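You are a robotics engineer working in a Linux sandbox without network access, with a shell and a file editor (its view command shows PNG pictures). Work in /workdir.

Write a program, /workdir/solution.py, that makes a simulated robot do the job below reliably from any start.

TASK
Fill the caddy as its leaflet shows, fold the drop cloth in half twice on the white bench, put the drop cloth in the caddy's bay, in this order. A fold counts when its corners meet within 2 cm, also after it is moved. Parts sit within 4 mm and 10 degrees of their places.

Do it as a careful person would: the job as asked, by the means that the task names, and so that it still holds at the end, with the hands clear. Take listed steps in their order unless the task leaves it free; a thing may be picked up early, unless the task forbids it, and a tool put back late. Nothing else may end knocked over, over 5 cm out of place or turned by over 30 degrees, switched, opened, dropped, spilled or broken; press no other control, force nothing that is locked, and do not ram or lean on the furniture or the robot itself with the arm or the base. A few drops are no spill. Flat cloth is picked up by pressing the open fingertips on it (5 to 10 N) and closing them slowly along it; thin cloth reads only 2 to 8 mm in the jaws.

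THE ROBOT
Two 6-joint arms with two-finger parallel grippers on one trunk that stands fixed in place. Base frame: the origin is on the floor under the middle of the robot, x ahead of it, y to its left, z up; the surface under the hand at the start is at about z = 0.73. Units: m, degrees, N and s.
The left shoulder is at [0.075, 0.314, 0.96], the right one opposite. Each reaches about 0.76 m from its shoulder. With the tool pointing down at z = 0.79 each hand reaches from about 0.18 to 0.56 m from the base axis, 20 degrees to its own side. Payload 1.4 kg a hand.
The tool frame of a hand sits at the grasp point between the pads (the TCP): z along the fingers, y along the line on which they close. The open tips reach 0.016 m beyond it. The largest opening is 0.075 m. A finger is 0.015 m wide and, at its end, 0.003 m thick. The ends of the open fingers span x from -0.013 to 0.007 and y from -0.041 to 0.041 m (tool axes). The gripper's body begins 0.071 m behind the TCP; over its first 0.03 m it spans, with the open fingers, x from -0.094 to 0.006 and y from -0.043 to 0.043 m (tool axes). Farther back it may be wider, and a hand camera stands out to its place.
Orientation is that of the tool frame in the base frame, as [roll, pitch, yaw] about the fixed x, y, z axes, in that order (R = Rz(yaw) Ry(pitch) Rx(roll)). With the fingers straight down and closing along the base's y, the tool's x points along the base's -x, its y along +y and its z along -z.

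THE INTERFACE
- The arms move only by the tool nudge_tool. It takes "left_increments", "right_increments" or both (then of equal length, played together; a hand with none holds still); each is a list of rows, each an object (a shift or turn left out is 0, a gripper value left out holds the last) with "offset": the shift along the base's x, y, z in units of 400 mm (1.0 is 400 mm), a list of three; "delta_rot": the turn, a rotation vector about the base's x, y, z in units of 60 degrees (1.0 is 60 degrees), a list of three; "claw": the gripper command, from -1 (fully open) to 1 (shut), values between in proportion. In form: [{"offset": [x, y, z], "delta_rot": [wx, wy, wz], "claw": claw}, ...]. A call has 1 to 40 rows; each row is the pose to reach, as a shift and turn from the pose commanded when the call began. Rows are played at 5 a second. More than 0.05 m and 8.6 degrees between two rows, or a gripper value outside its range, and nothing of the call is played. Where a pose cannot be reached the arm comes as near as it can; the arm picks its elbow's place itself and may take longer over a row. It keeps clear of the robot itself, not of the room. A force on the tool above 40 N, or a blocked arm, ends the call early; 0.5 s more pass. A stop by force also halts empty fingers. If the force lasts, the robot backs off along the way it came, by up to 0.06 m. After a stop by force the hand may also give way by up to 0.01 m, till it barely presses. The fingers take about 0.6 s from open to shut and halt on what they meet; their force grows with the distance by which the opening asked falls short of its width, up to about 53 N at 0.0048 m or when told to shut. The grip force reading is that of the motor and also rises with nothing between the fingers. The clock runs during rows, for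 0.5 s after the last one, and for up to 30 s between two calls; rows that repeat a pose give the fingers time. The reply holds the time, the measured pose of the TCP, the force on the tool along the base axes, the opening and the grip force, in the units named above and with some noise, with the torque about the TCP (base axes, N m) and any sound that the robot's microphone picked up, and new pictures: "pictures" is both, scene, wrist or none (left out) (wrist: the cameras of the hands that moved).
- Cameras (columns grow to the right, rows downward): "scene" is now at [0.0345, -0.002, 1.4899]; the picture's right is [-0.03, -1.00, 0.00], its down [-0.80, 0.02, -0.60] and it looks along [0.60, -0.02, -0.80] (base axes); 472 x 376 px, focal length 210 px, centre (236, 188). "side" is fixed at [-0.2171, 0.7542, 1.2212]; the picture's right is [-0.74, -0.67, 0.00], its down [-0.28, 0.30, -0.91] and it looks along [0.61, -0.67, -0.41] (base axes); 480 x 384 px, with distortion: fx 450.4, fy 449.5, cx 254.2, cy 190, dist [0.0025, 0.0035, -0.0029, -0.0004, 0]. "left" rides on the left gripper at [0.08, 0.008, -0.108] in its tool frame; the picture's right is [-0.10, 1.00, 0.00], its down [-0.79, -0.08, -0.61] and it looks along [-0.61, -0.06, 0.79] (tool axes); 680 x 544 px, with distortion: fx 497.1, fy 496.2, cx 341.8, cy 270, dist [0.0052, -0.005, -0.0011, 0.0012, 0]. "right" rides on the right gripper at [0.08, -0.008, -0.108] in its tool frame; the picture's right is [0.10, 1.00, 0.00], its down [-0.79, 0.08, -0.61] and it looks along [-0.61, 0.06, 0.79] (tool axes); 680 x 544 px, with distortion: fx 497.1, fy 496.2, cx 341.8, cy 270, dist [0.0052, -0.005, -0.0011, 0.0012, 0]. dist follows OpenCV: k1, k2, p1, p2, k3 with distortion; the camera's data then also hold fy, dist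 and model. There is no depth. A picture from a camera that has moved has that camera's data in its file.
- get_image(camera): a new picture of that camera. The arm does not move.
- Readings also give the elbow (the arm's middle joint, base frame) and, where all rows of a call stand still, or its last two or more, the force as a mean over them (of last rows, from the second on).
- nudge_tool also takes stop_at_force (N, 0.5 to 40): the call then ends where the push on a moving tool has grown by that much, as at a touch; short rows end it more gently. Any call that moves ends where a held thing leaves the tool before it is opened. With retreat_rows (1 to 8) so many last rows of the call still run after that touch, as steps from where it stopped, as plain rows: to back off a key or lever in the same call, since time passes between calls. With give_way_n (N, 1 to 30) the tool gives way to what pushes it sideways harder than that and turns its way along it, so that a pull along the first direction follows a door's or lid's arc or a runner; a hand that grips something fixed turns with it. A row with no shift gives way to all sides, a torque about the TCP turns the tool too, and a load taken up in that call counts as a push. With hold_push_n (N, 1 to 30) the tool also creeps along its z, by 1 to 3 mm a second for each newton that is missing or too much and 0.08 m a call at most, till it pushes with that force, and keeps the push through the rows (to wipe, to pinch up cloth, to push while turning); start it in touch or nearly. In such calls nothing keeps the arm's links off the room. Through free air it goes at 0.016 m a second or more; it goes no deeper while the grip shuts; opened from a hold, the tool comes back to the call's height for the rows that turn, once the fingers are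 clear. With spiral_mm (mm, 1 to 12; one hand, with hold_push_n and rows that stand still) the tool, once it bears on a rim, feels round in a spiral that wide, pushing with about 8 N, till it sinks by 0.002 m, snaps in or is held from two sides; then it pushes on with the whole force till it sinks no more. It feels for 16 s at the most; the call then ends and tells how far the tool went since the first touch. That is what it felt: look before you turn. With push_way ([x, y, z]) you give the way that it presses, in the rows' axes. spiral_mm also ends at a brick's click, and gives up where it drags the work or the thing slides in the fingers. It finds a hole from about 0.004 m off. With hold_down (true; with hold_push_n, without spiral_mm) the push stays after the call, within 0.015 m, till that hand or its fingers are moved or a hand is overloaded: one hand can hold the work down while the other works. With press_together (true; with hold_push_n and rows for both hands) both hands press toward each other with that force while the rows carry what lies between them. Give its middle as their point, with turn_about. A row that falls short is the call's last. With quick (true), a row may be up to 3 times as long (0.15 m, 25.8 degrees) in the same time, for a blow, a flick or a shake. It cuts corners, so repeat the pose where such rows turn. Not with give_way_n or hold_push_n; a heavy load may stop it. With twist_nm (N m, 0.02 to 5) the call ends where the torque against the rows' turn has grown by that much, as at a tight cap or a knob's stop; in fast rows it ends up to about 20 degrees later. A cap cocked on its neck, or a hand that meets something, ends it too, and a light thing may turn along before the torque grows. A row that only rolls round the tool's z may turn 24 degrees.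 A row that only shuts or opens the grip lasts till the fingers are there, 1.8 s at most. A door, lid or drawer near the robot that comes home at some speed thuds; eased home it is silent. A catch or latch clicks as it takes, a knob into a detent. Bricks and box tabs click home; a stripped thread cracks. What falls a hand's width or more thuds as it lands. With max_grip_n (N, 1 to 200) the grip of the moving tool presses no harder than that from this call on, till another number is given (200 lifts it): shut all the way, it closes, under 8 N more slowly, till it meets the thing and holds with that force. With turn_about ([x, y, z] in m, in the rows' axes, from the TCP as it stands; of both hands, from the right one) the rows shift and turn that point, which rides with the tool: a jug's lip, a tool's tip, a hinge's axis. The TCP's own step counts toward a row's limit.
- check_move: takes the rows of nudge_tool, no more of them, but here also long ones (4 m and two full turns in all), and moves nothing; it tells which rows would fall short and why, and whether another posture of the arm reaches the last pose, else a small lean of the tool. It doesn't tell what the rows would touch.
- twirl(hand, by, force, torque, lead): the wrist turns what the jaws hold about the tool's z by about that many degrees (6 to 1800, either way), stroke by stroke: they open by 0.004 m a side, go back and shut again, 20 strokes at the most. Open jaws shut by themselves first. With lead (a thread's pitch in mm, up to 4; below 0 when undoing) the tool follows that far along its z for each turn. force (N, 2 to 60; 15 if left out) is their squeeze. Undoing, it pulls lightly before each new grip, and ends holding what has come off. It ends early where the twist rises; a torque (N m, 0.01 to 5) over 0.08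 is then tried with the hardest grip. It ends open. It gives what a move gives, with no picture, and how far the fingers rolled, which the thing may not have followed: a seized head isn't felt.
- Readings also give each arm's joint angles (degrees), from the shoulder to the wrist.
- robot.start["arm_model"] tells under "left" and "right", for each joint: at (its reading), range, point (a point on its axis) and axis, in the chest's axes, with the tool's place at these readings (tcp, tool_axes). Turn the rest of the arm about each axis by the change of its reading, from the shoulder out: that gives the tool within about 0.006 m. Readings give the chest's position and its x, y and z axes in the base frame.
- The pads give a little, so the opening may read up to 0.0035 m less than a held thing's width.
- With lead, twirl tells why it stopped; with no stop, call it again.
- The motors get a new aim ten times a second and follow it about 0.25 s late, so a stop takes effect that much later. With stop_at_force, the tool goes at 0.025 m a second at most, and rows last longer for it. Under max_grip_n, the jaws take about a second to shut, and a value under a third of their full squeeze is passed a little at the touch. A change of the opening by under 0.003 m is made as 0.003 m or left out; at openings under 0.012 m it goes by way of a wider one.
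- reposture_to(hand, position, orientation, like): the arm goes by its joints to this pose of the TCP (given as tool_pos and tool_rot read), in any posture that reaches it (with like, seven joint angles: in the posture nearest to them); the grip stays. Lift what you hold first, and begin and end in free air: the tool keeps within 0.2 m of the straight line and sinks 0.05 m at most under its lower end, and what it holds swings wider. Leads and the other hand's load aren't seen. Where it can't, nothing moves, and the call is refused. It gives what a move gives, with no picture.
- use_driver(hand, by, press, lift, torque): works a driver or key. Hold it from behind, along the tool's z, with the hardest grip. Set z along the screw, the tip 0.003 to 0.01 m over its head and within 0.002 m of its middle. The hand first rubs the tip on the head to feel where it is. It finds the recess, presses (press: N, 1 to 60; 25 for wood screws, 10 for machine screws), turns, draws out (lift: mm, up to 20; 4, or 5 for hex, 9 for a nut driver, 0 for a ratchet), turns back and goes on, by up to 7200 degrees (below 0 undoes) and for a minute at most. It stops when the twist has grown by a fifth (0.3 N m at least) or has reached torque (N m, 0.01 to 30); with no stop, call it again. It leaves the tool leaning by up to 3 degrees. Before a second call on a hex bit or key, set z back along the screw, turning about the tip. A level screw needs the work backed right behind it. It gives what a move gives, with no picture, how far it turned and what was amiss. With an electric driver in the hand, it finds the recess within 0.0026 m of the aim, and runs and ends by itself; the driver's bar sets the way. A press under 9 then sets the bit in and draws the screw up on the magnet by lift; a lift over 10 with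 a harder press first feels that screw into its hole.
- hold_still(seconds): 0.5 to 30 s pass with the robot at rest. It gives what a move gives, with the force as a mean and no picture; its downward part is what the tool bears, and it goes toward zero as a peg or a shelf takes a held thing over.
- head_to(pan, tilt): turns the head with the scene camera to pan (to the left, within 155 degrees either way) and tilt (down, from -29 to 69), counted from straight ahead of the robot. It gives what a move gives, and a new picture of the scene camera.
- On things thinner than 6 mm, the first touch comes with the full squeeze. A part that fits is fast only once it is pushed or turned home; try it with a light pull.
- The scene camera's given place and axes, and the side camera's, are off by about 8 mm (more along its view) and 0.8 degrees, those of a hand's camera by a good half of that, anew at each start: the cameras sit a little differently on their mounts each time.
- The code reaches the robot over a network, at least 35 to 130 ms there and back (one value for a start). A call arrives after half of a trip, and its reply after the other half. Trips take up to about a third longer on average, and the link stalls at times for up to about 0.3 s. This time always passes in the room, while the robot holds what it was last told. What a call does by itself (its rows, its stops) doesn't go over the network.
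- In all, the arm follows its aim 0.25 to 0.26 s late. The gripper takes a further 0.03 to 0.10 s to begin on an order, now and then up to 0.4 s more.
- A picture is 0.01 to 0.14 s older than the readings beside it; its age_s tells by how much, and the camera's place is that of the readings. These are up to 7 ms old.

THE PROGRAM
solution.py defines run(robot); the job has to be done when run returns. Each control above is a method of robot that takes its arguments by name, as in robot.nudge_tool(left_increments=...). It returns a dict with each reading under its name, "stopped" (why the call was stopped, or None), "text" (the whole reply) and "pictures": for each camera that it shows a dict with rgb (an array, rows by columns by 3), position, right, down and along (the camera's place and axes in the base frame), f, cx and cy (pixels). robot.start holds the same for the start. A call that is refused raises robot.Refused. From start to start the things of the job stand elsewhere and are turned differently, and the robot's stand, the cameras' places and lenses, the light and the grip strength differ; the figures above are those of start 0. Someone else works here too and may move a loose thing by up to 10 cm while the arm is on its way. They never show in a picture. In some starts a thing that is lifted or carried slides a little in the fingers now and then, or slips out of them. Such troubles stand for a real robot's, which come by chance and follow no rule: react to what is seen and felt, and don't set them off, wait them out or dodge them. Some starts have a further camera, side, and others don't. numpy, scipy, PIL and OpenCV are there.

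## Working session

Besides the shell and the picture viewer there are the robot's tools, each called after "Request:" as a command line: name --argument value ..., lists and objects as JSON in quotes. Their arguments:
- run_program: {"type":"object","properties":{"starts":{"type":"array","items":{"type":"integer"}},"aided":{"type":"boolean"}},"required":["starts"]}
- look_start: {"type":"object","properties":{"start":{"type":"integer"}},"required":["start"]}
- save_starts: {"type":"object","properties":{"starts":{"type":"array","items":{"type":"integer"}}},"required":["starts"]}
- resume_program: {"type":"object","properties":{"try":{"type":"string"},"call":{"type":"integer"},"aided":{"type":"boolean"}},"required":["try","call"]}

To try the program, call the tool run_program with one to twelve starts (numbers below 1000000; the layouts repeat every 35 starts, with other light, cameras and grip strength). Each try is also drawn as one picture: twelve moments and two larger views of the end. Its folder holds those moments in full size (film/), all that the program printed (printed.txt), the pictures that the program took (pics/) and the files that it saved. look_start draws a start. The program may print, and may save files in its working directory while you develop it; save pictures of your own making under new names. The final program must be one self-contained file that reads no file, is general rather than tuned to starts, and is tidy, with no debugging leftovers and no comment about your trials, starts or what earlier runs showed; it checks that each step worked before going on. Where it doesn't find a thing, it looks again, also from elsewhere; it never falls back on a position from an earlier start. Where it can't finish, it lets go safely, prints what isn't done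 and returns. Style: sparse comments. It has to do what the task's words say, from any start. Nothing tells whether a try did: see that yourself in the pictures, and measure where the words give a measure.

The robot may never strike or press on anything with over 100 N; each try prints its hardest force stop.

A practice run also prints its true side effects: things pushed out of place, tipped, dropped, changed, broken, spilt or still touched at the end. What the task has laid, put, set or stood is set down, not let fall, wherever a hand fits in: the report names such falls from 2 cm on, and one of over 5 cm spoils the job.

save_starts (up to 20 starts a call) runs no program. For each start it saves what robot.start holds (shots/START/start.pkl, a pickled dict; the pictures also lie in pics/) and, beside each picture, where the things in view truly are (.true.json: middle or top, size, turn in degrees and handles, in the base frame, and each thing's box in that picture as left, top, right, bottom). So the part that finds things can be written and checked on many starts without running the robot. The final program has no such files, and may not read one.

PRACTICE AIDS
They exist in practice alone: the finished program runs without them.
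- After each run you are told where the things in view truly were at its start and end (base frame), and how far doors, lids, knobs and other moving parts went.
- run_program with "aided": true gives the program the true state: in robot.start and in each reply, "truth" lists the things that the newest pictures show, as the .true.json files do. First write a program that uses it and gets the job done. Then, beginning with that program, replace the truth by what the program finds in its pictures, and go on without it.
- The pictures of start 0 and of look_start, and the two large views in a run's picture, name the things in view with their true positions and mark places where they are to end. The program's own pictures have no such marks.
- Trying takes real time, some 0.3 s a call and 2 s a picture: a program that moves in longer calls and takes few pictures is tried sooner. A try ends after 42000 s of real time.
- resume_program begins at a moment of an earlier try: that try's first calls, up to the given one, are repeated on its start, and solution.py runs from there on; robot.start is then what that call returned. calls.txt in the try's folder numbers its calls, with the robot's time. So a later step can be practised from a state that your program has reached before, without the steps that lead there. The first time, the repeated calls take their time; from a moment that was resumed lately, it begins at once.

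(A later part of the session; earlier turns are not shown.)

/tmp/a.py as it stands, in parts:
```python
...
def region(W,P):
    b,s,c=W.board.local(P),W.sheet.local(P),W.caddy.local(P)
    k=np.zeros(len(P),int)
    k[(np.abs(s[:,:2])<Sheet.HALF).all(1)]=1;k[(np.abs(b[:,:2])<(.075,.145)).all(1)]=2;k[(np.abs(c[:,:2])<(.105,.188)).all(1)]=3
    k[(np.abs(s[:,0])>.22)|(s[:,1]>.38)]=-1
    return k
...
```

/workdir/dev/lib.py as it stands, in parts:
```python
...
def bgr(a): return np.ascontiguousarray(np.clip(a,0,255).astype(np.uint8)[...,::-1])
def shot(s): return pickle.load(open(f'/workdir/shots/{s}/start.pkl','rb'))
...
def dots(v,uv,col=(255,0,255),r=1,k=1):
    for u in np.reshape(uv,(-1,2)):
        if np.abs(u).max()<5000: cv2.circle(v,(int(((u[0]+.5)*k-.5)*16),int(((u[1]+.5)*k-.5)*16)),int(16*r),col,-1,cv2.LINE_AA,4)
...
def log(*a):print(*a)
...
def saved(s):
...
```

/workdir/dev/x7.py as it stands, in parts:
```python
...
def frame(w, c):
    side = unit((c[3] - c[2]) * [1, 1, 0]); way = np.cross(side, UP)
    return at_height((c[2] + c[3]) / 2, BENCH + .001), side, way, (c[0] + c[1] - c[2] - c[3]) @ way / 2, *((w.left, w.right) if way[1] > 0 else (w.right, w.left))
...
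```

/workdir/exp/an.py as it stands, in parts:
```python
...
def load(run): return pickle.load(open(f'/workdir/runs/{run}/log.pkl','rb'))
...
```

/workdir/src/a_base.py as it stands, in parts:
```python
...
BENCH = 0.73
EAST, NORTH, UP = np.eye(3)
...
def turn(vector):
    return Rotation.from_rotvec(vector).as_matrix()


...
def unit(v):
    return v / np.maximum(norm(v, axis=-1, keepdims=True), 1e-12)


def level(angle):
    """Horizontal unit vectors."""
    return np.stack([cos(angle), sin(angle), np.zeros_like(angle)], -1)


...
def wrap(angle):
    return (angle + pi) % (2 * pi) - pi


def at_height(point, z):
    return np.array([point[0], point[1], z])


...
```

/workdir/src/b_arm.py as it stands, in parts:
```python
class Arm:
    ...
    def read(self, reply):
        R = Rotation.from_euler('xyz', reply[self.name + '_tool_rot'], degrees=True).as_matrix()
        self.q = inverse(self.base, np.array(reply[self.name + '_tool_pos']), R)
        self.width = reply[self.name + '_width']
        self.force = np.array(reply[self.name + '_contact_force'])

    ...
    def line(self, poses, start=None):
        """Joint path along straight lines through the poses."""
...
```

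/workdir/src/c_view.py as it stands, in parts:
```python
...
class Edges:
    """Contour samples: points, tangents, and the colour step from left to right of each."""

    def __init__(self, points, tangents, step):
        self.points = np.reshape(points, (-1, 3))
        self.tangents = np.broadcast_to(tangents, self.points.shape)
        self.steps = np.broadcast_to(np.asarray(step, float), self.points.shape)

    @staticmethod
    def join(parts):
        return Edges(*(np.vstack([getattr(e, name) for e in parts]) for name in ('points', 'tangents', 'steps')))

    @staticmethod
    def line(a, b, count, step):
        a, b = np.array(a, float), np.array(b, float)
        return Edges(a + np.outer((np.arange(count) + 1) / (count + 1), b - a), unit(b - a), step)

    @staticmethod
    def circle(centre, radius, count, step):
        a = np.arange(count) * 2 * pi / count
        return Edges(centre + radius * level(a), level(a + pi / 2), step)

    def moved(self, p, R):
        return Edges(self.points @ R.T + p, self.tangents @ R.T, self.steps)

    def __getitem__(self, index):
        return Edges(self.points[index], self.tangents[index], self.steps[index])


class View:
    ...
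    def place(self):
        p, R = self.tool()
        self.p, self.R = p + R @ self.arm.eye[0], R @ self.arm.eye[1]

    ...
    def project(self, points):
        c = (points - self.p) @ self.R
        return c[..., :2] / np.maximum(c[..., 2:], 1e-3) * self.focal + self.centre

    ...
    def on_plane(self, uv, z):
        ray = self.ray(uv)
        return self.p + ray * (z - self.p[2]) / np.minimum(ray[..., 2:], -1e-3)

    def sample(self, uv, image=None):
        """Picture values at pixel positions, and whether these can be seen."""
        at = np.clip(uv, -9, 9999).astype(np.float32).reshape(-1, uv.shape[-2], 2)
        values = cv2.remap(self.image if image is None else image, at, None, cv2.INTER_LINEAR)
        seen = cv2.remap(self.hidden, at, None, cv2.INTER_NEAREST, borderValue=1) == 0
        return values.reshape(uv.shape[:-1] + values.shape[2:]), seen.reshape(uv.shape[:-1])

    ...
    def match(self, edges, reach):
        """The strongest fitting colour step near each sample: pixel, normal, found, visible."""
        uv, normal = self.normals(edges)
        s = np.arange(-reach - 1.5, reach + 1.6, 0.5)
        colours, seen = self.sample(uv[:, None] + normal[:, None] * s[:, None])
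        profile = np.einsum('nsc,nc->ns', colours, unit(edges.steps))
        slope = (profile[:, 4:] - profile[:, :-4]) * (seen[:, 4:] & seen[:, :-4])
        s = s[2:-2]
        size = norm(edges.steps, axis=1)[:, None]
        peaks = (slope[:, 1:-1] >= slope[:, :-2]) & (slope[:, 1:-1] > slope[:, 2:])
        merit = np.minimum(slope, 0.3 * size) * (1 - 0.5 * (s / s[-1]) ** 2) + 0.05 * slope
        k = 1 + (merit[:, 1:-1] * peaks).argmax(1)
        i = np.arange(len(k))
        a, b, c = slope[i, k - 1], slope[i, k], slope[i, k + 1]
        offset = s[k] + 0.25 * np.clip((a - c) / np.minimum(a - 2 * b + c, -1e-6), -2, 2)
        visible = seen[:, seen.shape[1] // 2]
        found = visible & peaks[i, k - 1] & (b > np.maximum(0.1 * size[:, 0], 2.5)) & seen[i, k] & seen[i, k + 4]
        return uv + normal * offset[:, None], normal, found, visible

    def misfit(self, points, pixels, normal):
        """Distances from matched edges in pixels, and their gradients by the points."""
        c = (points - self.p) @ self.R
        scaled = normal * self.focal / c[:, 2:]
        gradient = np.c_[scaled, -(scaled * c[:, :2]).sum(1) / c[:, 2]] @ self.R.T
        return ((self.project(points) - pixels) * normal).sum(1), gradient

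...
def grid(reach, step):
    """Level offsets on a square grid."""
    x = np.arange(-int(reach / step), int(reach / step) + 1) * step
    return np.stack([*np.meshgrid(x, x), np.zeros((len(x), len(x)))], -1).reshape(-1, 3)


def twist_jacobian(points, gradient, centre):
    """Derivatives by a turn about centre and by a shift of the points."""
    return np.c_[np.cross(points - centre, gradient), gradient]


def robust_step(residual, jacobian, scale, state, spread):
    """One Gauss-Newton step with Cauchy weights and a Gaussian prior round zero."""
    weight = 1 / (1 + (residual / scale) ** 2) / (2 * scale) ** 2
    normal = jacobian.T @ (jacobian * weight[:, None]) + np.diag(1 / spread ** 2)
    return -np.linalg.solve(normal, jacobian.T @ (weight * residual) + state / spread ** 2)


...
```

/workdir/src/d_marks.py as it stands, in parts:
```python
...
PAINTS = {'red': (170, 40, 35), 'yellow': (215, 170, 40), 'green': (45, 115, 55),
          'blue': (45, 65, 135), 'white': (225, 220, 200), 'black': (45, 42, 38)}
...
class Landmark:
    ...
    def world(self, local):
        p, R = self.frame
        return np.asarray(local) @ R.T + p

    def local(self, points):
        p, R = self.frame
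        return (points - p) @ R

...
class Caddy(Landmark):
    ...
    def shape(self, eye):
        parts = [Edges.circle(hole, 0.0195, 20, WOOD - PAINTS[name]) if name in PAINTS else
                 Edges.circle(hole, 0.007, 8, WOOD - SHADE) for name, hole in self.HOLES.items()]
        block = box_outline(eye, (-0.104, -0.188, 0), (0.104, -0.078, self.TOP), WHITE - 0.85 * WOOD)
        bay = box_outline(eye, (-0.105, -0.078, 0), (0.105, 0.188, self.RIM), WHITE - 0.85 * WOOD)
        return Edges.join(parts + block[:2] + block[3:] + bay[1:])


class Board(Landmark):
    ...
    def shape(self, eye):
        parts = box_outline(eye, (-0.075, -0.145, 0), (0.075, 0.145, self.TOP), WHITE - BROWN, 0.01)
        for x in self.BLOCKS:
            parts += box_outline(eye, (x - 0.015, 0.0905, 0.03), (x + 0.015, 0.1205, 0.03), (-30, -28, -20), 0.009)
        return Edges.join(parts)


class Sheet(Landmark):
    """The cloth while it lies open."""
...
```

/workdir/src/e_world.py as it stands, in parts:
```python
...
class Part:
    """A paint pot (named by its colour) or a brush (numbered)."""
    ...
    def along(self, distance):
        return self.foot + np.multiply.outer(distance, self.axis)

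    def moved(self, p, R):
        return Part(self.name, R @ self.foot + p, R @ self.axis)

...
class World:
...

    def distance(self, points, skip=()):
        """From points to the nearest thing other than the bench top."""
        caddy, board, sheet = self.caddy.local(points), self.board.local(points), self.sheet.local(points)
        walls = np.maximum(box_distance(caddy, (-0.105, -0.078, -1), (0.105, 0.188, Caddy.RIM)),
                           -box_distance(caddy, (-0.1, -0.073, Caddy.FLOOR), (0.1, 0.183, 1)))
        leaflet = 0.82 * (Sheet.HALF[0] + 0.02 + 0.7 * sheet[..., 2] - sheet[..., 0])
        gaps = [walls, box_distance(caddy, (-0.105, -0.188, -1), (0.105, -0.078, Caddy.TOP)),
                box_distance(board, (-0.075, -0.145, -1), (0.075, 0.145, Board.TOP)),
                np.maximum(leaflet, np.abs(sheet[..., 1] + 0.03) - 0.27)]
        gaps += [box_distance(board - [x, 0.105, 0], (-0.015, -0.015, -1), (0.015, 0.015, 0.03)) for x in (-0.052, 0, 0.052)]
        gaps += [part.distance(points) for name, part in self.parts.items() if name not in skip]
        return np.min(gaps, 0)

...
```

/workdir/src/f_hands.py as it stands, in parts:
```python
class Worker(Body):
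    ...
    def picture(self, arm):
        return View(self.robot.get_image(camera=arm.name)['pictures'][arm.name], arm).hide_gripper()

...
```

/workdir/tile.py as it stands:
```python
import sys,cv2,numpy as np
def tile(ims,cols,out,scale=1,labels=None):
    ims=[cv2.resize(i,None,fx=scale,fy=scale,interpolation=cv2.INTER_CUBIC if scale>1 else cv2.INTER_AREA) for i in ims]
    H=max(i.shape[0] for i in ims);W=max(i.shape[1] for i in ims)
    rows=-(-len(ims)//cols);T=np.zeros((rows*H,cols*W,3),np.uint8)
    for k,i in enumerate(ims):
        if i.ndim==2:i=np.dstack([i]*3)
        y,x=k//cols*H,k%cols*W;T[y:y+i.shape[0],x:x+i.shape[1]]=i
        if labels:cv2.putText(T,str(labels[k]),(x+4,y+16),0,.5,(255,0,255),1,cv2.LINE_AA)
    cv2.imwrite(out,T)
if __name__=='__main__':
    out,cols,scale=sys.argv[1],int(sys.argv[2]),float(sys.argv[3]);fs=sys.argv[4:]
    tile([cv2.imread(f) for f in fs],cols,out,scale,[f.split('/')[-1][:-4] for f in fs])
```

View /tmp/s.png

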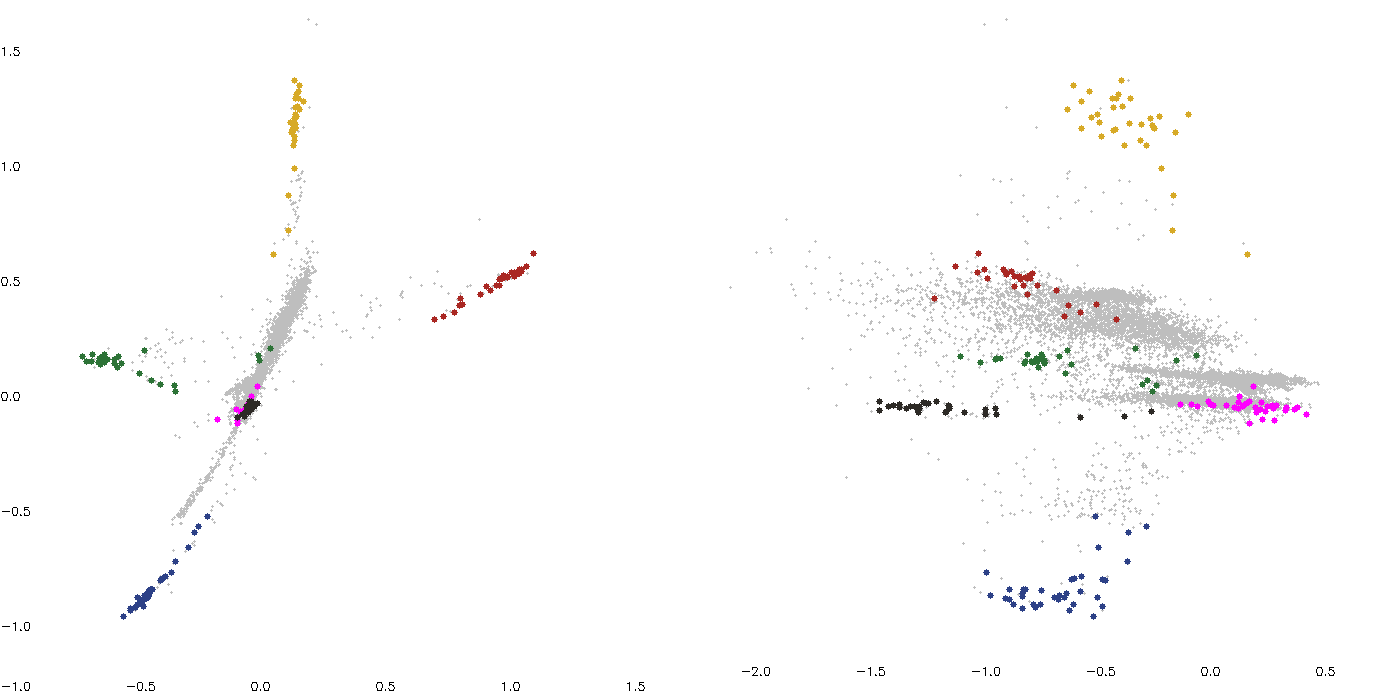

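```bash
cd /workdir && python - <<'EOF'
import re
s=open('src/c_view.py').read()
s=s.replace('''    """Contour samples: points, tangents, and the colour step from left to right of each."""''','''    """Contour samples: points, tangents, and the colour step from left to right of each (zero for any step)."""''')
s=s.replace('''        profile = np.einsum('nsc,nc->ns', colours, unit(edges.steps))
        slope = (profile[:, 4:] - profile[:, :-4]) * (seen[:, 4:] & seen[:, :-4])
        s = s[2:-2]
        size = norm(edges.steps, axis=1)[:, None]
''','''        change = (colours[:, 4:] - colours[:, :-4]) * (seen[:, 4:] & seen[:, :-4])[..., None]
        size = norm(edges.steps, axis=1)[:, None]
        slope = np.where(size > 0, np.einsum('nsc,nc->ns', change, unit(edges.steps)), norm(change, axis=2))
        s, size = s[2:-2], np.where(size > 0, size, 50)
''')
open('src/c_view.py','w').write(s)
EOF
cat > src/g_parts.py <<'EOF'


# ---------------------------------------------------- seeing pots and brushes

def ramp(x, low, high):
    return np.clip((x - low) / (high - low), 0, 1)


def blur(image, sigma):
    return cv2.GaussianBlur(image, (0, 0), sigma)


class Profile:
    """A turned shape: rings as (height, radius), and bands as (from, to, radius, tint) in millimetres."""

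    def __init__(self, rings, bands):
        self.length = rings[-1][0] / 1000
        rows = []
        for i, (s, r) in enumerate(rings):
            end = (i == len(rings) - 1) - (i == 0)
            rows += [(s, r, a, end, 0) for a in radians(np.arange(10, 360, 20) if end else np.arange(-60, 61, 24))]
        self.patches, self.tints = [], []
        for low, high, r, tint in bands:
            heights = np.linspace(low, high, 3 + int((high - low) / 7))[1:-1]
            rows += [(s, r, 0, 0, side) for s in heights for side in (1, -1)]
            self.patches += [(s, r, a) for s in heights for a in (-0.7, 0, 0.7)]
            self.tints += [tint] * (3 * len(heights))
        self.contour_rows = np.transpose(rows) * [[0.001], [0.001], [1], [1], [1]]
        self.patches = np.transpose(self.patches) * [[0.001], [0.001], [1]]

    @staticmethod
    def surface(feet, axes, eye, s, r, angles, sides=0):
        """Points at angles from the side that faces the eye, their normals, and where the eye is."""
        feet, axes = feet[:, None], axes[:, None]
        height = ((eye - feet) * axes).sum(-1)
        across = eye - feet - height[..., None] * axes
        limb = np.arccos(np.minimum(r / np.maximum(norm(across, axis=-1), 1e-6), 1))
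        angles = (angles + sides * limb)[..., None]
        normals = cos(angles) * unit(across) + sin(angles) * np.cross(axes, unit(across))
        return feet + s[:, None] * axes + r[:, None] * normals, normals, height, limb

    def contour(self, feet, axes, eye):
        """Contour points and tangents for many placings, and which of them face the eye."""
        s, r, angles, ends, sides = self.contour_rows
        points, normals, height, limb = self.surface(feet, axes, eye, s, r, angles, sides)
        tangents = np.where(sides[:, None] != 0, axes[:, None], np.cross(axes[:, None], normals))
        return points, tangents, (ends * (height - s) > 0) | ((np.abs(wrap(angles)) < limb) & (limb > 0.9))

    def skin(self, feet, axes, eye):
        """Points that show the tints of the bands; of a side seen edge-on, the end stands in."""
        points, normals, height, limb = self.surface(feet, axes, eye, *self.patches)
        return points, limb > 0.9


POT = Profile([(0, 14.5), (13, 14.5), (29, 14.5), (32, 14.5), (34, 15), (44, 15)],
              [(0, 13, 14.5, 'paint'), (13, 29, 14.5, 'label'), (34, 44, 15, 'paint')])
BRUSH = Profile([(0, 6.3), (62, 6.8), (83, 7), (98, 7.5)],
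                [(0, 62, 6.3, 'wood'), (62, 83, 6.8, 'label'), (83, 98, 7.4, 'tuft')])


class Tints:
    """A picture as maps of how much each pixel looks like each paint, and of edge directions."""

    def __init__(self, view, world):
        self.view, self.maps = view, {}
        uv = grid(340, 12)[:, :2] + view.centre
        colours, seen = view.sample(uv)
        ratios = (colours / world.albedo(view.on_plane(uv, BENCH)))[seen]
        known = np.isfinite(ratios[:, 0])
        white = np.median(ratios[known] if known.sum() > 30 else colours[seen], 0).astype(np.float32)
        self.logs = np.log(view.image / white + 0.04)
        self.scale = 0.001 * view.focal[0] / norm(view.on_plane([view.centre[0], 150], BENCH + 0.03) - view.p)
        self.scale = max(self.scale, 1.2)
        smooth = blur(self.logs, 0.5 * self.scale)
        gx, gy = (self.scale * cv2.Sobel(smooth, -1, *order, scale=1 / 8) for order in ((1, 0), (0, 1)))
        tensor = blur(np.stack([gx * gx - gy * gy, 2 * gx * gy, gx * gx + gy * gy], -1).mean(2), 0.5 * self.scale)
        self.ridges = tensor / (tensor[..., 2:] + 0.018 ** 2) * (view.hidden == 0)[..., None]

    def __getitem__(self, tint):
        if tint not in self.maps:
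            r, g, b = np.moveaxis(blur(self.logs, 0.5 * self.scale), -1, 0)
            redness, warmth, light = r - g, (r + g) / 2 - b, (r + g + b) / 3
            neutral = ramp(np.abs(redness + 0.02) + np.abs(warmth), 0.3, 0.15)
            self.maps = {'red': ramp(redness - 0.4 * warmth, 0.2, 0.45), 'green': ramp(0.6 * warmth - redness, 0.15, 0.35),
                         'blue': ramp(warmth, -0.35, -0.65), 'yellow': ramp(warmth - 1.5 * redness, 0.35, 0.65),
                         'black': neutral * ramp(light, -0.4, -1.0), 'white': neutral * ramp(light, -1.0, -0.6),
                         'label': ramp(np.abs(redness) + np.abs(warmth), 0.6, 0.3) * ramp(light, -1.3, -0.9),
                         'wood': ramp(warmth, 0.15, 0.3) * ramp(warmth, 0.8, 0.6) * ramp(redness, 0, 0.08),
                         'tuft': ramp(warmth, 0.08, 0.2) * ramp(warmth, 0.6, 0.45)}
        return self.maps[tint]

    def promise(self, name, middles):
        """A quick guess of where a part may be, and where that can be seen."""
        a, b, strength = np.moveaxis(blur(self.ridges, 10 * self.scale), -1, 0)
        tint = blur(self[name if name in PAINTS else 'wood'], 6 * self.scale)
        return self.view.sample(self.view.project(middles)[:, None], tint * (strength - 0.7 * np.hypot(a, b)))

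    def score(self, name, feet, axes):
        """How well each placing of a part fits edges and tints, and the share of it that is in view."""
        view, profile = self.view, POT if name in PAINTS else BRUSH
        points, tangents, facing = profile.contour(feet, axes, view.p)
        uv = view.project(points)
        x, y = np.moveaxis(unit(view.project(points + 1e-4 * tangents) - uv), -1, 0)
        ridges, seen = view.sample(uv, self.ridges)
        seen &= facing
        edges = (((y * y - x * x) * ridges[..., 0] - 2 * x * y * ridges[..., 1]) * seen).sum(1) / (seen.sum(1) + 3)
        points, shown = profile.skin(feet, axes, view.p)
        ends = feet + profile.length * axes * (((view.p - feet) * axes).sum(1, keepdims=True) > profile.length / 2)
        tints, shares = [], []
        for tint in dict.fromkeys(profile.tints):
            chosen = np.array(profile.tints) == tint
            at, valid = points[:, chosen], shown[:, chosen]
            if tint == 'paint':
                at, valid = np.hstack([at, ends[:, None] + 0.3 * (at - ends[:, None])]), np.hstack([valid, ~valid])
            values, visible = view.sample(view.project(at), self[name if tint == 'paint' else tint])
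            visible &= valid
            tints.append(((values * visible).sum(1) + 0.5) / (visible.sum(1) + 1))
        return edges * tints[0] * (0.6 + 0.4 * np.mean(tints[1:], 0)), seen.sum(1) / facing.sum(1)


def joint_score(pictures, name, feet, axes):
    scores, shares = np.transpose([picture.score(name, feet, axes) for picture in pictures], (1, 0, 2))
    return (scores * shares ** 2).sum(0) / ((shares ** 2).sum(0) + 0.15)


def fit_part(part, views, reaches, spread, frame=np.eye(3)):
    """Move the part till its contour fits the pictures. The spread of turn and shift is along the frame's axes."""
    state, profile = np.zeros(6), POT if part.is_pot else BRUSH
    for reach in reaches:
        residuals, jacobians, visible = [], [], 0
        for view in views:
            points, tangents, facing = (a[0] for a in profile.contour(part.foot[None], part.axis[None], view.p))
            pixel = norm(part.middle - view.p) / view.focal[0]
            pixels, normal, found, seen = view.match(Edges(points, tangents, 0), max(np.round(reach / pixel), 1.5))
            found, visible = found & facing, visible + (seen & facing).sum()
            residual, gradient = view.misfit(points[found], pixels[found], normal[found])
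            residuals.append(residual * pixel)
            jacobians.append(twist_jacobian(points[found] @ frame, gradient @ frame, part.middle @ frame) * pixel)
        residual, jacobian, step = np.concatenate(residuals), np.vstack(jacobians), np.zeros(6)
        for _ in range(3):
            step += robust_step(residual + jacobian @ step, jacobian, reach / 4, state + step, np.array(spread))
        state += step
        R = turn(frame @ step[:3])
        part = part.moved(part.middle - R @ part.middle + frame @ step[3:], R)
    part.quality = np.exp(-((residual + jacobian @ step) / 0.0005) ** 2).sum() / (visible + 5)
    return part


def find_part(name, pictures, world, centre, reach):
    """The places round centre where the part seems to stand or lie, best first."""
    model = Part(name, centre)
    spots = at_height(centre, 0) + grid(reach, 0.003)
    spots[:, 2] = world.floor(spots)
    spots = spots[np.isfinite(spots[:, 2])]
    if not len(spots):
        return []
    directions = level(radians(np.arange(0, 180 if model.is_pot else 360, 12 if model.is_pot else 6)))
    found = []
    for axes, rise, count in ((UP[None], model.length / 2, 3000), (directions, model.radius, 500)):
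        values, seen = np.transpose([p.promise(name, spots + rise * UP) for p in pictures], (1, 0, 2, 3))[..., 0]
        middles = spots[np.argsort(-(values * seen).sum(0) / (seen.sum(0) + 0.3))[:count]] + rise * UP
        scores = np.array([joint_score(pictures, name, middles - axis * model.length / 2, np.tile(axis, (len(middles), 1)))
                           for axis in axes])
        best, axes = scores.max(0), axes[scores.argmax(0)]
        for _ in range(3):
            i = best.argmax()
            if best[i] > 0.1:
                found.append(settle(Part(name, middles[i] - axes[i] * model.length / 2, axes[i]), pictures))
            best[norm(middles - middles[i], axis=1) < 0.015] = 0
    return sorted(found, key=lambda part: -part.score)


def settle(part, pictures):
    """Refine a rough placing, either way round."""
    views = [picture.view for picture in pictures]
    spread = [0.05, 0.05, 0.2, 0.004, 0.004, 0.002]
    fits = [fit_part(guess, views, (0.003, 0.002, 0.0012, 0.0008), spread)
            for guess in (part, Part(part.name, part.along(part.length), -part.axis))]
    for fit in fits:
        fit.score = joint_score(pictures, fit.name, fit.foot[None], fit.axis[None])[0] * np.sqrt(fit.quality)
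    fits.sort(key=lambda fit: -fit.score * (0.8 if fit.axis[2] < -0.8 else 1))
    fits[0].rival = fits[1].score
    return fits[0]
EOF
python - <<'EOF'
s=open('/workdir/src/e_world.py').read()
s=s.replace('''    def distance(self, points, skip=()):
        """From points to the nearest thing''','''    def regions(self, points):
        """Which points lie over the bench, the cloth, the board and the caddy."""
        sheet, board, caddy = (mark.local(points)[..., :2] for mark in (self.sheet, self.board, self.caddy))
        bench = (np.abs(points[..., 0] - self.sheet.place[0]) < 0.25) & (np.abs(points[..., 1] + 0.1) < 0.7)
        return bench, *((np.abs(at) < half).all(-1) for at, half in ((sheet, Sheet.HALF), (board, (0.075, 0.145)), (caddy, (0.105, 0.188))))

    def floor(self, points):
        bench, sheet, board, caddy = self.regions(points)
        block = caddy & (self.caddy.local(points)[..., 1] < -0.078)
        return BENCH + np.select([block, caddy, board, sheet, bench], [Caddy.TOP, Caddy.FLOOR, Board.TOP, 0.001, 0], np.nan)

    def albedo(self, points):
        """The colour of the ground as a multiple of the bench's."""
        bench, sheet, board, caddy = (region[..., None] for region in self.regions(points))
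        bench = bench & (points[..., 1:2] < self.board.place[1] + 0.15)
        return np.select([caddy, board, sheet, bench], np.array(
            [(0.8, 0.69, 0.53), (0.77, 0.63, 0.44), (1.22, 1.19, 1.11), (1, 1, 1)]), np.nan)

    def distance(self, points, skip=()):
        """From points to the nearest thing''')
open('/workdir/src/e_world.py','w').write(s)
EOF
cat > dev/t_find.py <<'EOF'
exec(open('/workdir/dev/lib.py').read())
for s in map(int,sys.argv[1:]):
    W,views,T=saved(s);t0=time.time();P=[Tints(v,W) for v in views if v.name=='left'];o=[]
    for c in PAINTS:
        F=find_part(c,P,W,W.board.frame[0]+[0,.02,0],.27);t=T.get(c)
        good=[f for f in F if t and norm(f.middle-t[0])<.01 and (abs(f.axis[2])>.8)==(t[1]<30)];bad=[f for f in F if not t or norm(f.middle-t[0])>.025];wrong=[f for f in F if f not in good and f not in bad]
        o.append('%s%s %s|%s|%s'%(c[:3],'L' if t and t[1]>30 else '', '%.2f(%.2f q%.2f e%.1f%s)'%(good[0].score,good[0].rival,good[0].quality,1000*norm(good[0].middle-t[0]),' DOWN'*bool(good[0].axis[2]<-.5)) if good else 'NONE','%.2f'%wrong[0].score if wrong else '','%.2f'%bad[0].score if bad else ''))
    print(s,'%.0fs'%(time.time()-t0),'  '.join(o),flush=True)
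EOF
export OMP_NUM_THREADS=1; (python dev/t_find.py 0 1 2 3 4 5 & python dev/t_find.py 6 7 9 12 13; wait)
```

```text
6 26s red 0.46(0.44 q0.48 e0.7)||  yel 0.10(0.11 q0.32 e3.2)||0.26  gre 0.29(0.29 q0.40 e1.2)||0.10  blu 0.10(0.10 q0.33 e2.6)||  whi 0.18(0.21 q0.36 e1.1)|0.07|0.11  bla 0.30(0.29 q0.48 e0.8)||
0 29s redL 0.52(0.39 q0.56 e3.8)|0.06|0.08  yel 0.49(0.46 q0.51 e1.2)|0.09|0.27  gre 0.29(0.28 q0.40 e0.8)||0.50  blu 0.26(0.29 q0.48 e1.6)|0.06|  whi 0.14(0.16 q0.31 e1.4)||0.13  bla 0.28(0.30 q0.52 e1.7)|0.10|
7 27s red 0.19(0.19 q0.37 e1.1)||  yel 0.22(0.22 q0.44 e0.9)||0.24  gre 0.29(0.29 q0.43 e1.2)||0.26  blu 0.20(0.23 q0.47 e1.3)||  whi 0.33(0.32 q0.34 e2.6)|0.08|0.17  bla 0.10(0.10 q0.34 e4.0)||0.10
1 30s red 0.18(0.17 q0.40 e0.8)||  yelL 0.38(0.32 q0.46 e1.0)||0.17  gre 0.19(0.22 q0.36 e3.3)|0.06|0.39  blu 0.20(0.21 q0.45 e1.1)||  whi NONE||0.41  bla 0.37(0.36 q0.46 e1.6)|0.03|0.11
9 24s red 0.24(0.24 q0.42 e2.0)||  yel 0.30(0.32 q0.41 e1.1)||0.41  gre 0.43(0.47 q0.42 e1.2)|0.04|0.33  blu 0.15(0.18 q0.37 e2.9)||  whi NONE|0.07|0.14  bla 0.42(0.43 q0.41 e1.0)||0.04
2 26s redL 0.36(0.32 q0.37 e1.3)|0.05|0.07  yel 0.48(0.44 q0.44 e0.8)||0.47  greL 0.47(0.35 q0.51 e1.9)|0.04|0.49  blu 0.16(0.14 q0.44 e3.3)||  whi 0.27(0.28 q0.39 e1.6)|0.09|0.13  bla 0.37(0.40 q0.35 e1.0)|0.04|
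12 31s red 0.26(0.24 q0.43 e1.3)||  yel 0.19(0.11 q0.40 e4.0)||0.25  gre 0.23(0.28 q0.39 e2.2)||0.22  blu 0.34(0.35 q0.46 e2.0)||  whi 0.29(0.32 q0.40 e0.4)|0.11|0.15  bla 0.22(0.22 q0.45 e1.6)||0.08
3 27s red 0.33(0.35 q0.37 e1.2)||0.03  yel 0.26(0.26 q0.41 e1.0)||0.23  gre 0.27(0.27 q0.39 e0.9)||0.28  blu 0.32(0.34 q0.43 e1.1)||  whiL 0.15(0.08 q0.20 e7.0)|0.19|0.12  bla 0.33(0.34 q0.38 e3.5)|0.06|
13 33s red 0.26(0.25 q0.43 e0.9)||  yel 0.36(0.34 q0.40 e1.3)||0.24  gre 0.28(0.29 q0.37 e0.9)||0.37  blu 0.13(0.13 q0.37 e1.3)||  whi 0.31(0.34 q0.32 e1.2)|0.07|0.12  bla 0.09(0.09 q0.39 e1.0)||
4 34s red 0.26(0.26 q0.41 e1.5)||  yel 0.15(0.14 q0.38 e1.4)||0.17  gre 0.18(0.19 q0.34 e2.7)||0.17  blu 0.15(0.12 q0.47 e4.0 DOWN)||  whiL 0.24(0.16 q0.34 e2.5)|0.21|0.13  blaL 0.44(0.38 q0.48 e1.3)||0.06
5 28s red 0.36(0.35 q0.34 e0.4)|0.04|0.05  yel 0.19(0.17 q0.36 e1.8)||0.31  greL 0.32(0.28 q0.38 e1.4)|0.05|0.22  blu 0.27(0.29 q0.45 e0.9)||  whi 0.24(0.19 q0.35 e4.8)||0.14  bla 0.09(0.07 q0.29 e6.1)||
```

```bash
cd /workdir && cat > /tmp/a.py <<'EOF'
exec(open('/workdir/dev/lib.py').read())
ims=[]
def unwrap(v,part,L,k=8,half=20):
    s,t=np.meshgrid(np.arange(-6*k,(L+6)*k)/k/1000,np.arange(-half*k,half*k)/k/1000)
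    d=v.p-part.foot;near=unit(d-(d@part.axis)*part.axis);side=np.cross(part.axis,near);r=part.radius*(.97 if part.is_pot else .9)
    P=part.foot+s[...,None]*part.axis+t[...,None]*side+np.sqrt(np.maximum(r*r-t*t,0))[...,None]*near
    im=bgr(v.sample(v.project(P))[0]);im=np.clip(im*(190/np.percentile(im,90)),0,255).astype(np.uint8)
    for x in range(0,L+1,5):cv2.line(im,((x+6)*k,0),((x+6)*k,14 if x%10==0 else 7),(0,0,255))
    for y in (-1,1):
        for x in (0,im.shape[1]-25):cv2.line(im,(x,int((half+y*part.radius*1000)*k)),(x+25,int((half+y*part.radius*1000)*k)),(0,0,255))
    return im
for s,c in ((0,'red'),(2,'green'),(1,'yellow'),(4,'black'),(4,'white'),(2,'red')):
    W,views,T=saved(s);P=[Tints(v,W) for v in views if v.name=='left'];f=find_part(c,P,W,T[c][0],.01)[0]
    o=[(abs(unit(v.p-f.middle)@f.axis)+norm(v.p-f.middle),v) for v in views if v.sample(v.project(f.middle+grid(.02,.02)))[1].all()];v=min(o,key=lambda e:e[0])[1]
    f=fit_part(f,[v],(.001,.0008),[.05,.05,.2,.004,.004,.002]);ims.append(unwrap(v,f,44))
A=np.vstack([np.hstack(ims[:3]),np.hstack(ims[3:])]);rows=[]
for s,k,i in ((0,5,1),(3,5,0),(7,5,1)):
    W,views,T=saved(s);v=views[k];b=W.parts[i];b=fit_part(b,[v],(.002,.001),[.005,.005,.2,.002,.002,.0003]);im=unwrap(v,b,100,12,10);rows.append(im)
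cv2.imwrite('/tmp/s.png',np.vstack([A]+rows))
EOF
python /tmp/a.py
```

```text
(no output)
```

View /tmp/s.png

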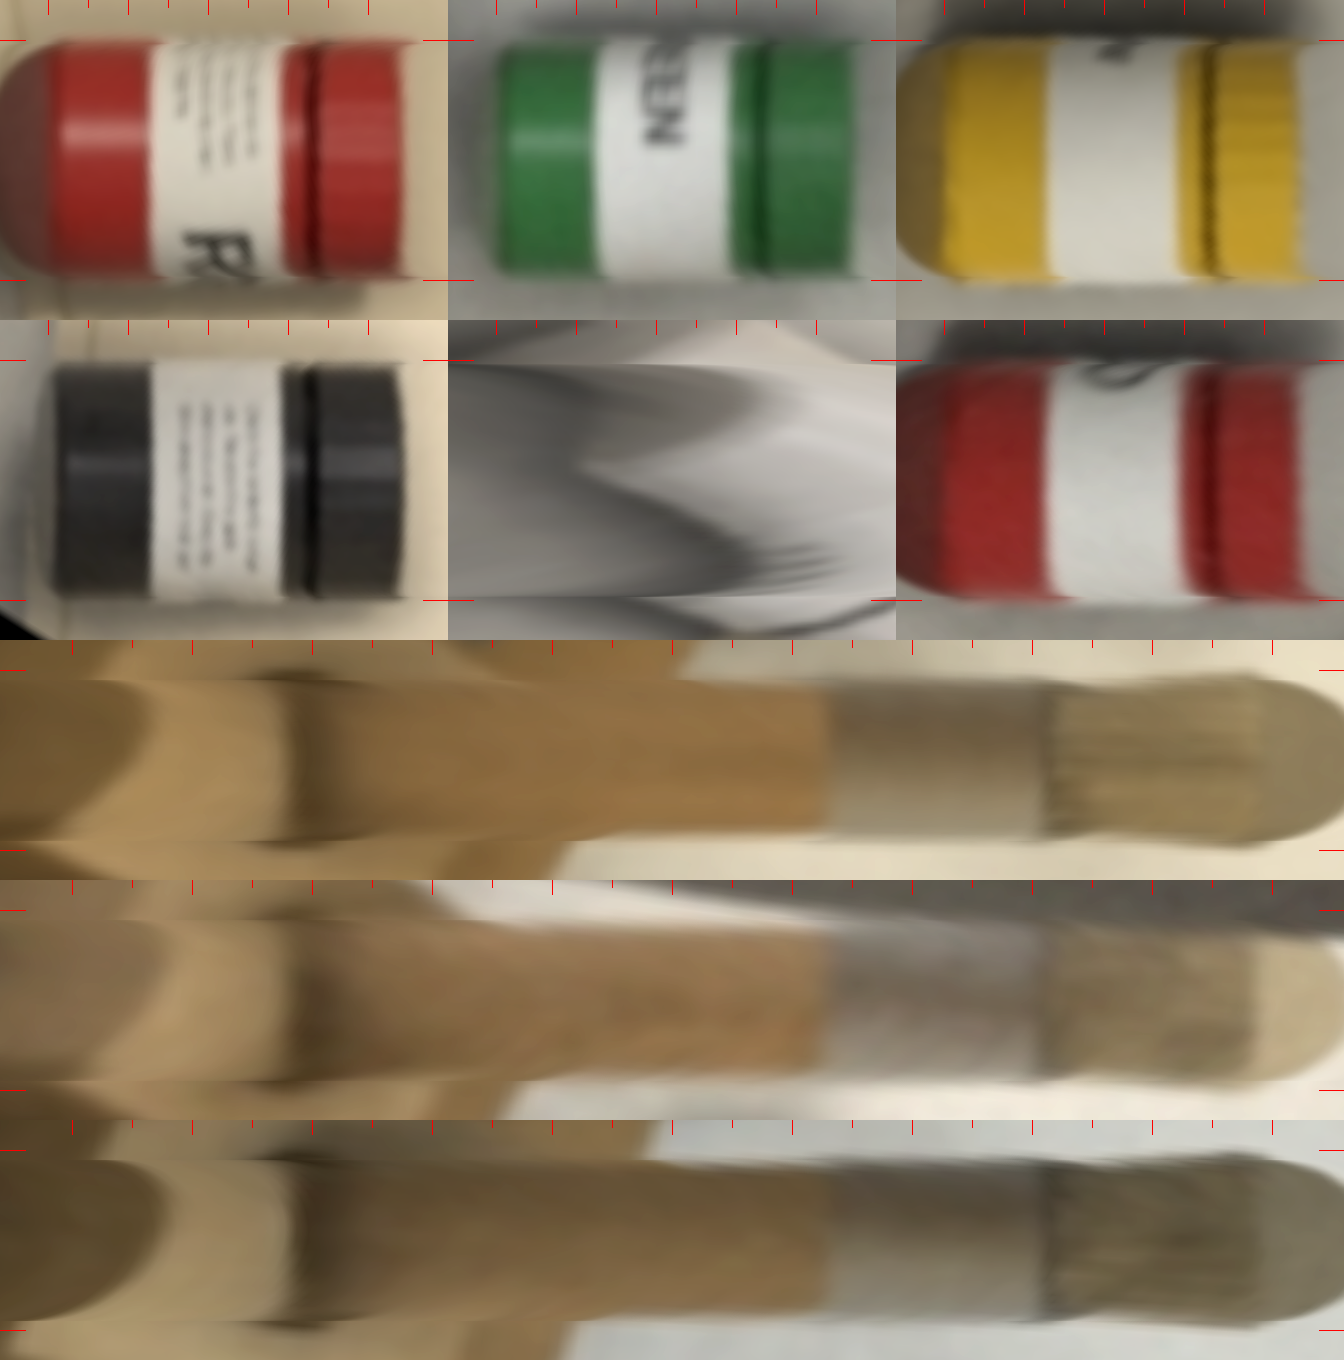

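```bash
cd /workdir && python - <<'EOF'
s=open('src/g_parts.py').read()
a=s.index('POT = Profile');b=s.index('class Tints')
s=s[:a]+'''POT = Profile([(0, 14.5), (12.7, 14.5), (29.3, 14.5), (33.9, 15), (44, 15)],
              [(0, 12.7, 14.5, 'paint'), (12.7, 29.3, 14.5, 'label'), (34, 44, 15, 'paint')])
BRUSH = Profile([(0, 6.3), (63, 6.6), (81.5, 6.6), (98.3, 7.4)],
                [(0, 63, 6.3, 'wood'), (63, 81.5, 6.7, 'label'), (81.5, 98, 6.9, 'tuft')])


'''+s[b:]
s=s.replace("        return edges * tints[0] *","        self.debug = edges, tints\n        return edges * tints[0] *")
open('src/g_parts.py','w').write(s)
EOF
cat >> dev/lib.py <<'EOF'
def crop_part(P,f,size=200,what=None):
    v=P.view;uv=v.project(f.middle);r=(f.length*.55+.012)*497/norm(v.p-f.middle);M=np.array([[2*r/size,0,uv[0]-r],[0,2*r/size,uv[1]-r]])
    src=bgr(v.image) if what is None else bgr(np.repeat(what[...,None],3,2)*255)
    im=cv2.warpAffine(src,M,(size,size),flags=cv2.WARP_INVERSE_MAP|cv2.INTER_CUBIC)
    pts,_,fa=(POT if f.is_pot else BRUSH).contour(f.foot[None],f.axis[None],v.p);dots(im,(v.project(pts[0][fa[0]])-uv+r)*size/2/r,r=.8);return im
EOF
cat > /tmp/a.py <<'EOF'
exec(open('/workdir/dev/lib.py').read())
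ims=[]
for s,c,bad in ((0,'green',1),(9,'yellow',1),(1,'white',1),(5,'black',0),(13,'black',0),(13,'blue',0),(6,'yellow',0),(9,'white',0),(0,'white',0),(3,'white',0),(7,'red',0),(4,'white',0)):
    W,views,T=saved(s);P=[Tints(v,W) for v in views if v.name=='left']
    if bad:f=[f for f in find_part(c,P,W,W.board.frame[0]+[0,.02,0],.27) if c not in T or norm(f.middle-T[c][0])>.03][0]
    else:f=(find_part(c,P,W,T[c][0],.01) or [Part(c,T[c][0]-.022*UP)])[0]
    o=[(p.score(c,f.foot[None],f.axis[None]),p) for p in P];print(s,c,f.middle,f.axis.round(1),[('%.2f'%sh[0],'e%.2f'%p.debug[0][0],np.ravel(p.debug[1]).round(2).tolist()) for (sc,sh),p in o if sh[0]>.3])
    p=max(o,key=lambda e:e[0][1][0]-norm(e[1].view.p-f.middle))[1];ims.append(np.hstack([crop_part(p,f,150),crop_part(p,f,150,p[c]),crop_part(p,f,150,p.ridges[...,2])]))
cv2.imwrite('/tmp/s.png',np.vstack([np.hstack(ims[i:i+3]) for i in range(0,12,3)]))
EOF
OMP_NUM_THREADS=1 python /tmp/a.py
```

```text
0 green [0.4949 0.3889 0.7632] [0. 0. 1.] [('1.00', 'e0.76', [0.95, 0.95]), ('1.00', 'e0.74', [0.96, 0.95]), ('1.00', 'e0.84', [0.95, 0.95]), ('1.00', 'e0.78', [0.96, 0.95])]
9 yellow [0.4664 0.3004 0.7627] [0. 0. 1.] [('0.81', 'e0.80', [0.89, 0.95]), ('1.00', 'e0.79', [0.94, 0.95]), ('1.00', 'e0.82', [0.63, 0.95]), ('1.00', 'e0.74', [0.96, 0.94])]
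1 white [0.171  0.3118 0.7521] [0. 0. 1.] [('0.86', 'e0.82', [0.96, 0.95])]
5 black [0.3451 0.4025 0.7626] [0. 0. 1.] [('1.00', 'e0.57', [0.51, 0.32]), ('1.00', 'e0.64', [0.49, 0.14]), ('0.81', 'e0.27', [0.17, 0.53])]
13 black [0.422  0.3271 0.7629] [-0.  0.  1.] [('0.41', 'e0.73', [0.07, 0.91]), ('1.00', 'e0.72', [0.19, 0.91]), ('1.00', 'e0.72', [0.04, 0.9]), ('0.86', 'e0.78', [0.48, 0.95])]
13 blue [0.5602 0.3843 0.7506] [0. 0. 1.] [('1.00', 'e0.33', [0.06, 0.95]), ('1.00', 'e0.78', [0.4, 0.95]), ('1.00', 'e0.78', [0.3, 0.95]), ('1.00', 'e0.81', [0.5, 0.95]), ('1.00', 'e0.51', [0.51, 0.93]), ('1.00', 'e0.53', [0.58, 0.95]), ('0.84', 'e0.24', [0.21, 0.87])]
6 yellow [0.2682 0.3443 0.752 ] [-0.  0.  1.] [('1.00', 'e0.70', [0.48, 0.12])]
9 white [0.6281 0.2981 0.751 ] [ 0. -0.  1.] [('0.72', 'e0.29', [0.44, 0.94]), ('0.76', 'e0.56', [0.96, 0.95]), ('1.00', 'e0.25', [0.45, 0.9]), ('1.00', 'e0.57', [0.95, 0.95]), ('1.00', 'e0.20', [0.66, 0.95])]
0 white [0.6458 0.2786 0.7517] [ 0. -0.  1.] [('1.00', 'e0.45', [0.91, 0.94]), ('1.00', 'e0.51', [0.68, 0.95]), ('1.00', 'e0.39', [0.8, 0.94]), ('1.00', 'e0.44', [0.53, 0.95]), ('1.00', 'e0.23', [0.54, 0.9]), ('1.00', 'e0.18', [0.73, 0.91]), ('0.52', 'e0.38', [0.91, 0.93])]
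3 white [0.3893 0.3638 0.7439] [ 0.1  1.  -0. ] [('1.00', 'e0.43', [0.96, 0.95]), ('0.67', 'e0.36', [0.93, 0.95]), ('1.00', 'e0.58', [0.96, 0.95])]
7 red [0.3224 0.2982 0.763 ] [-0. -0.  1.] [('1.00', 'e0.79', [0.54, 0.91]), ('1.00', 'e0.56', [0.24, 0.42]), ('1.00', 'e0.84', [0.45, 0.1]), ('0.48', 'e0.76', [0.67, 0.67]), ('1.00', 'e0.80', [0.73, 0.9])]
4 white [0.3036 0.1915 0.7443] [-0.2 -1.   0.1] [('1.00', 'e0.55', [0.96, 0.95]), ('1.00', 'e0.52', [0.96, 0.95]), ('1.00', 'e0.54', [0.96, 0.95])]
```

View /tmp/s.png

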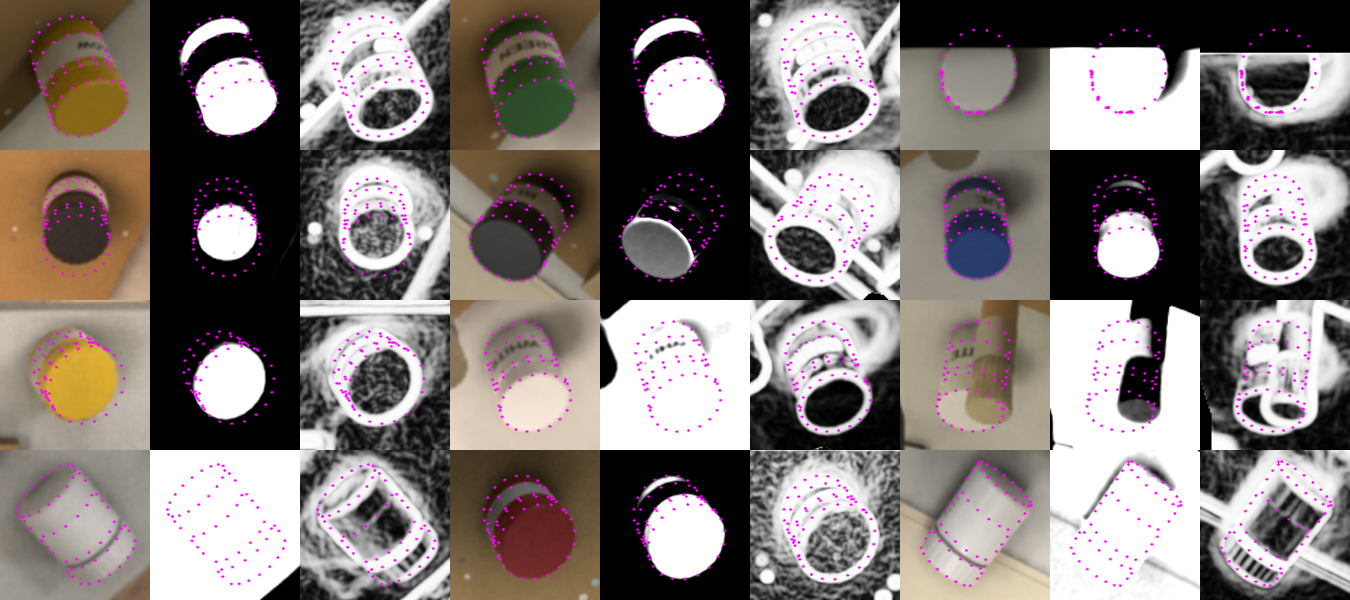

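```bash
cd /workdir && cat > /tmp/a.py <<'EOF'
exec(open('/workdir/dev/lib.py').read())
for s in range(20):
    T={}
    for f in glob.glob(f'shots/{s}/pics/*.true.json'):
        for t in json.load(open(f))['things']:T[t['name']]=t
    print(s,'%.3f'%(T['white bench']['top'][0]-.34),' '.join('%s(%.2f,%.2f%s)'%(c[:3],*T[c+' paint pot']['centre'][:2],' L%d'%T[c+' paint pot']['yaw'] if T[c+' paint pot']['tilt']>30 else '') if c+' paint pot' in T else c.upper() for c in PAINTS))
W,views,T=saved(1);cv2.imwrite('/tmp/s.png',np.hstack([bgr(views[1].image[:376]),bgr(shot(1)['pictures']['scene']['rgb'])]))
EOF
OMP_NUM_THREADS=1 python /tmp/a.py
```

```text
0 0.255 red(0.37,0.20 L5) yel(0.49,0.38) gre(0.62,0.40) blu(0.41,0.30) whi(0.64,0.27) bla(0.27,0.39)
1 0.155 red(0.28,0.28) yel(0.55,0.27 L87) gre(0.23,0.20) blu(0.36,0.35) WHITE bla(0.30,0.34)
2 0.205 red(0.64,0.33 L95) yel(0.51,0.31) gre(0.35,0.39 L7) blu(0.29,0.26) whi(0.54,0.20) bla(0.55,0.42)
3 0.255 red(0.52,0.36) yel(0.65,0.20) gre(0.62,0.27) blu(0.49,0.18) whi(0.39,0.36 L176) bla(0.30,0.36)
4 0.155 red(0.54,0.33) yel(0.27,0.40) gre(0.28,0.33) blu(0.20,0.31) whi(0.29,0.19 L-6) bla(0.48,0.15 L8)
5 0.205 red(0.39,0.52) yel(0.31,0.50) gre(0.61,0.47 L-72) blu(0.45,0.43) whi(0.33,0.28) bla(0.33,0.41)
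6 0.255 red(0.41,0.31) yel(0.27,0.34) gre(0.60,0.35) blu(0.33,0.36) whi(0.62,0.16) bla(0.50,0.16)
7 0.205 red(0.33,0.29) yel(0.57,0.28) gre(0.38,0.37) blu(0.48,0.40) whi(0.23,0.41) bla(0.27,0.22)Traceback (most recent call last):
  File "/tmp/a.py", line 6, in <module>
    print(s,'%.3f'%(T['white bench']['top'][0]-.34),' '.join('%s(%.2f,%.2f%s)'%(c[:3],*T[c+' paint pot']['centre'][:2],' L%d'%T[c+' paint pot']['yaw'] if T[c+' paint pot']['tilt']>30 else '') if c+' paint pot' in T else c.upper() for c in PAINTS))
                    ~^^^^^^^^^^^^^^^
KeyError: 'white bench'
```

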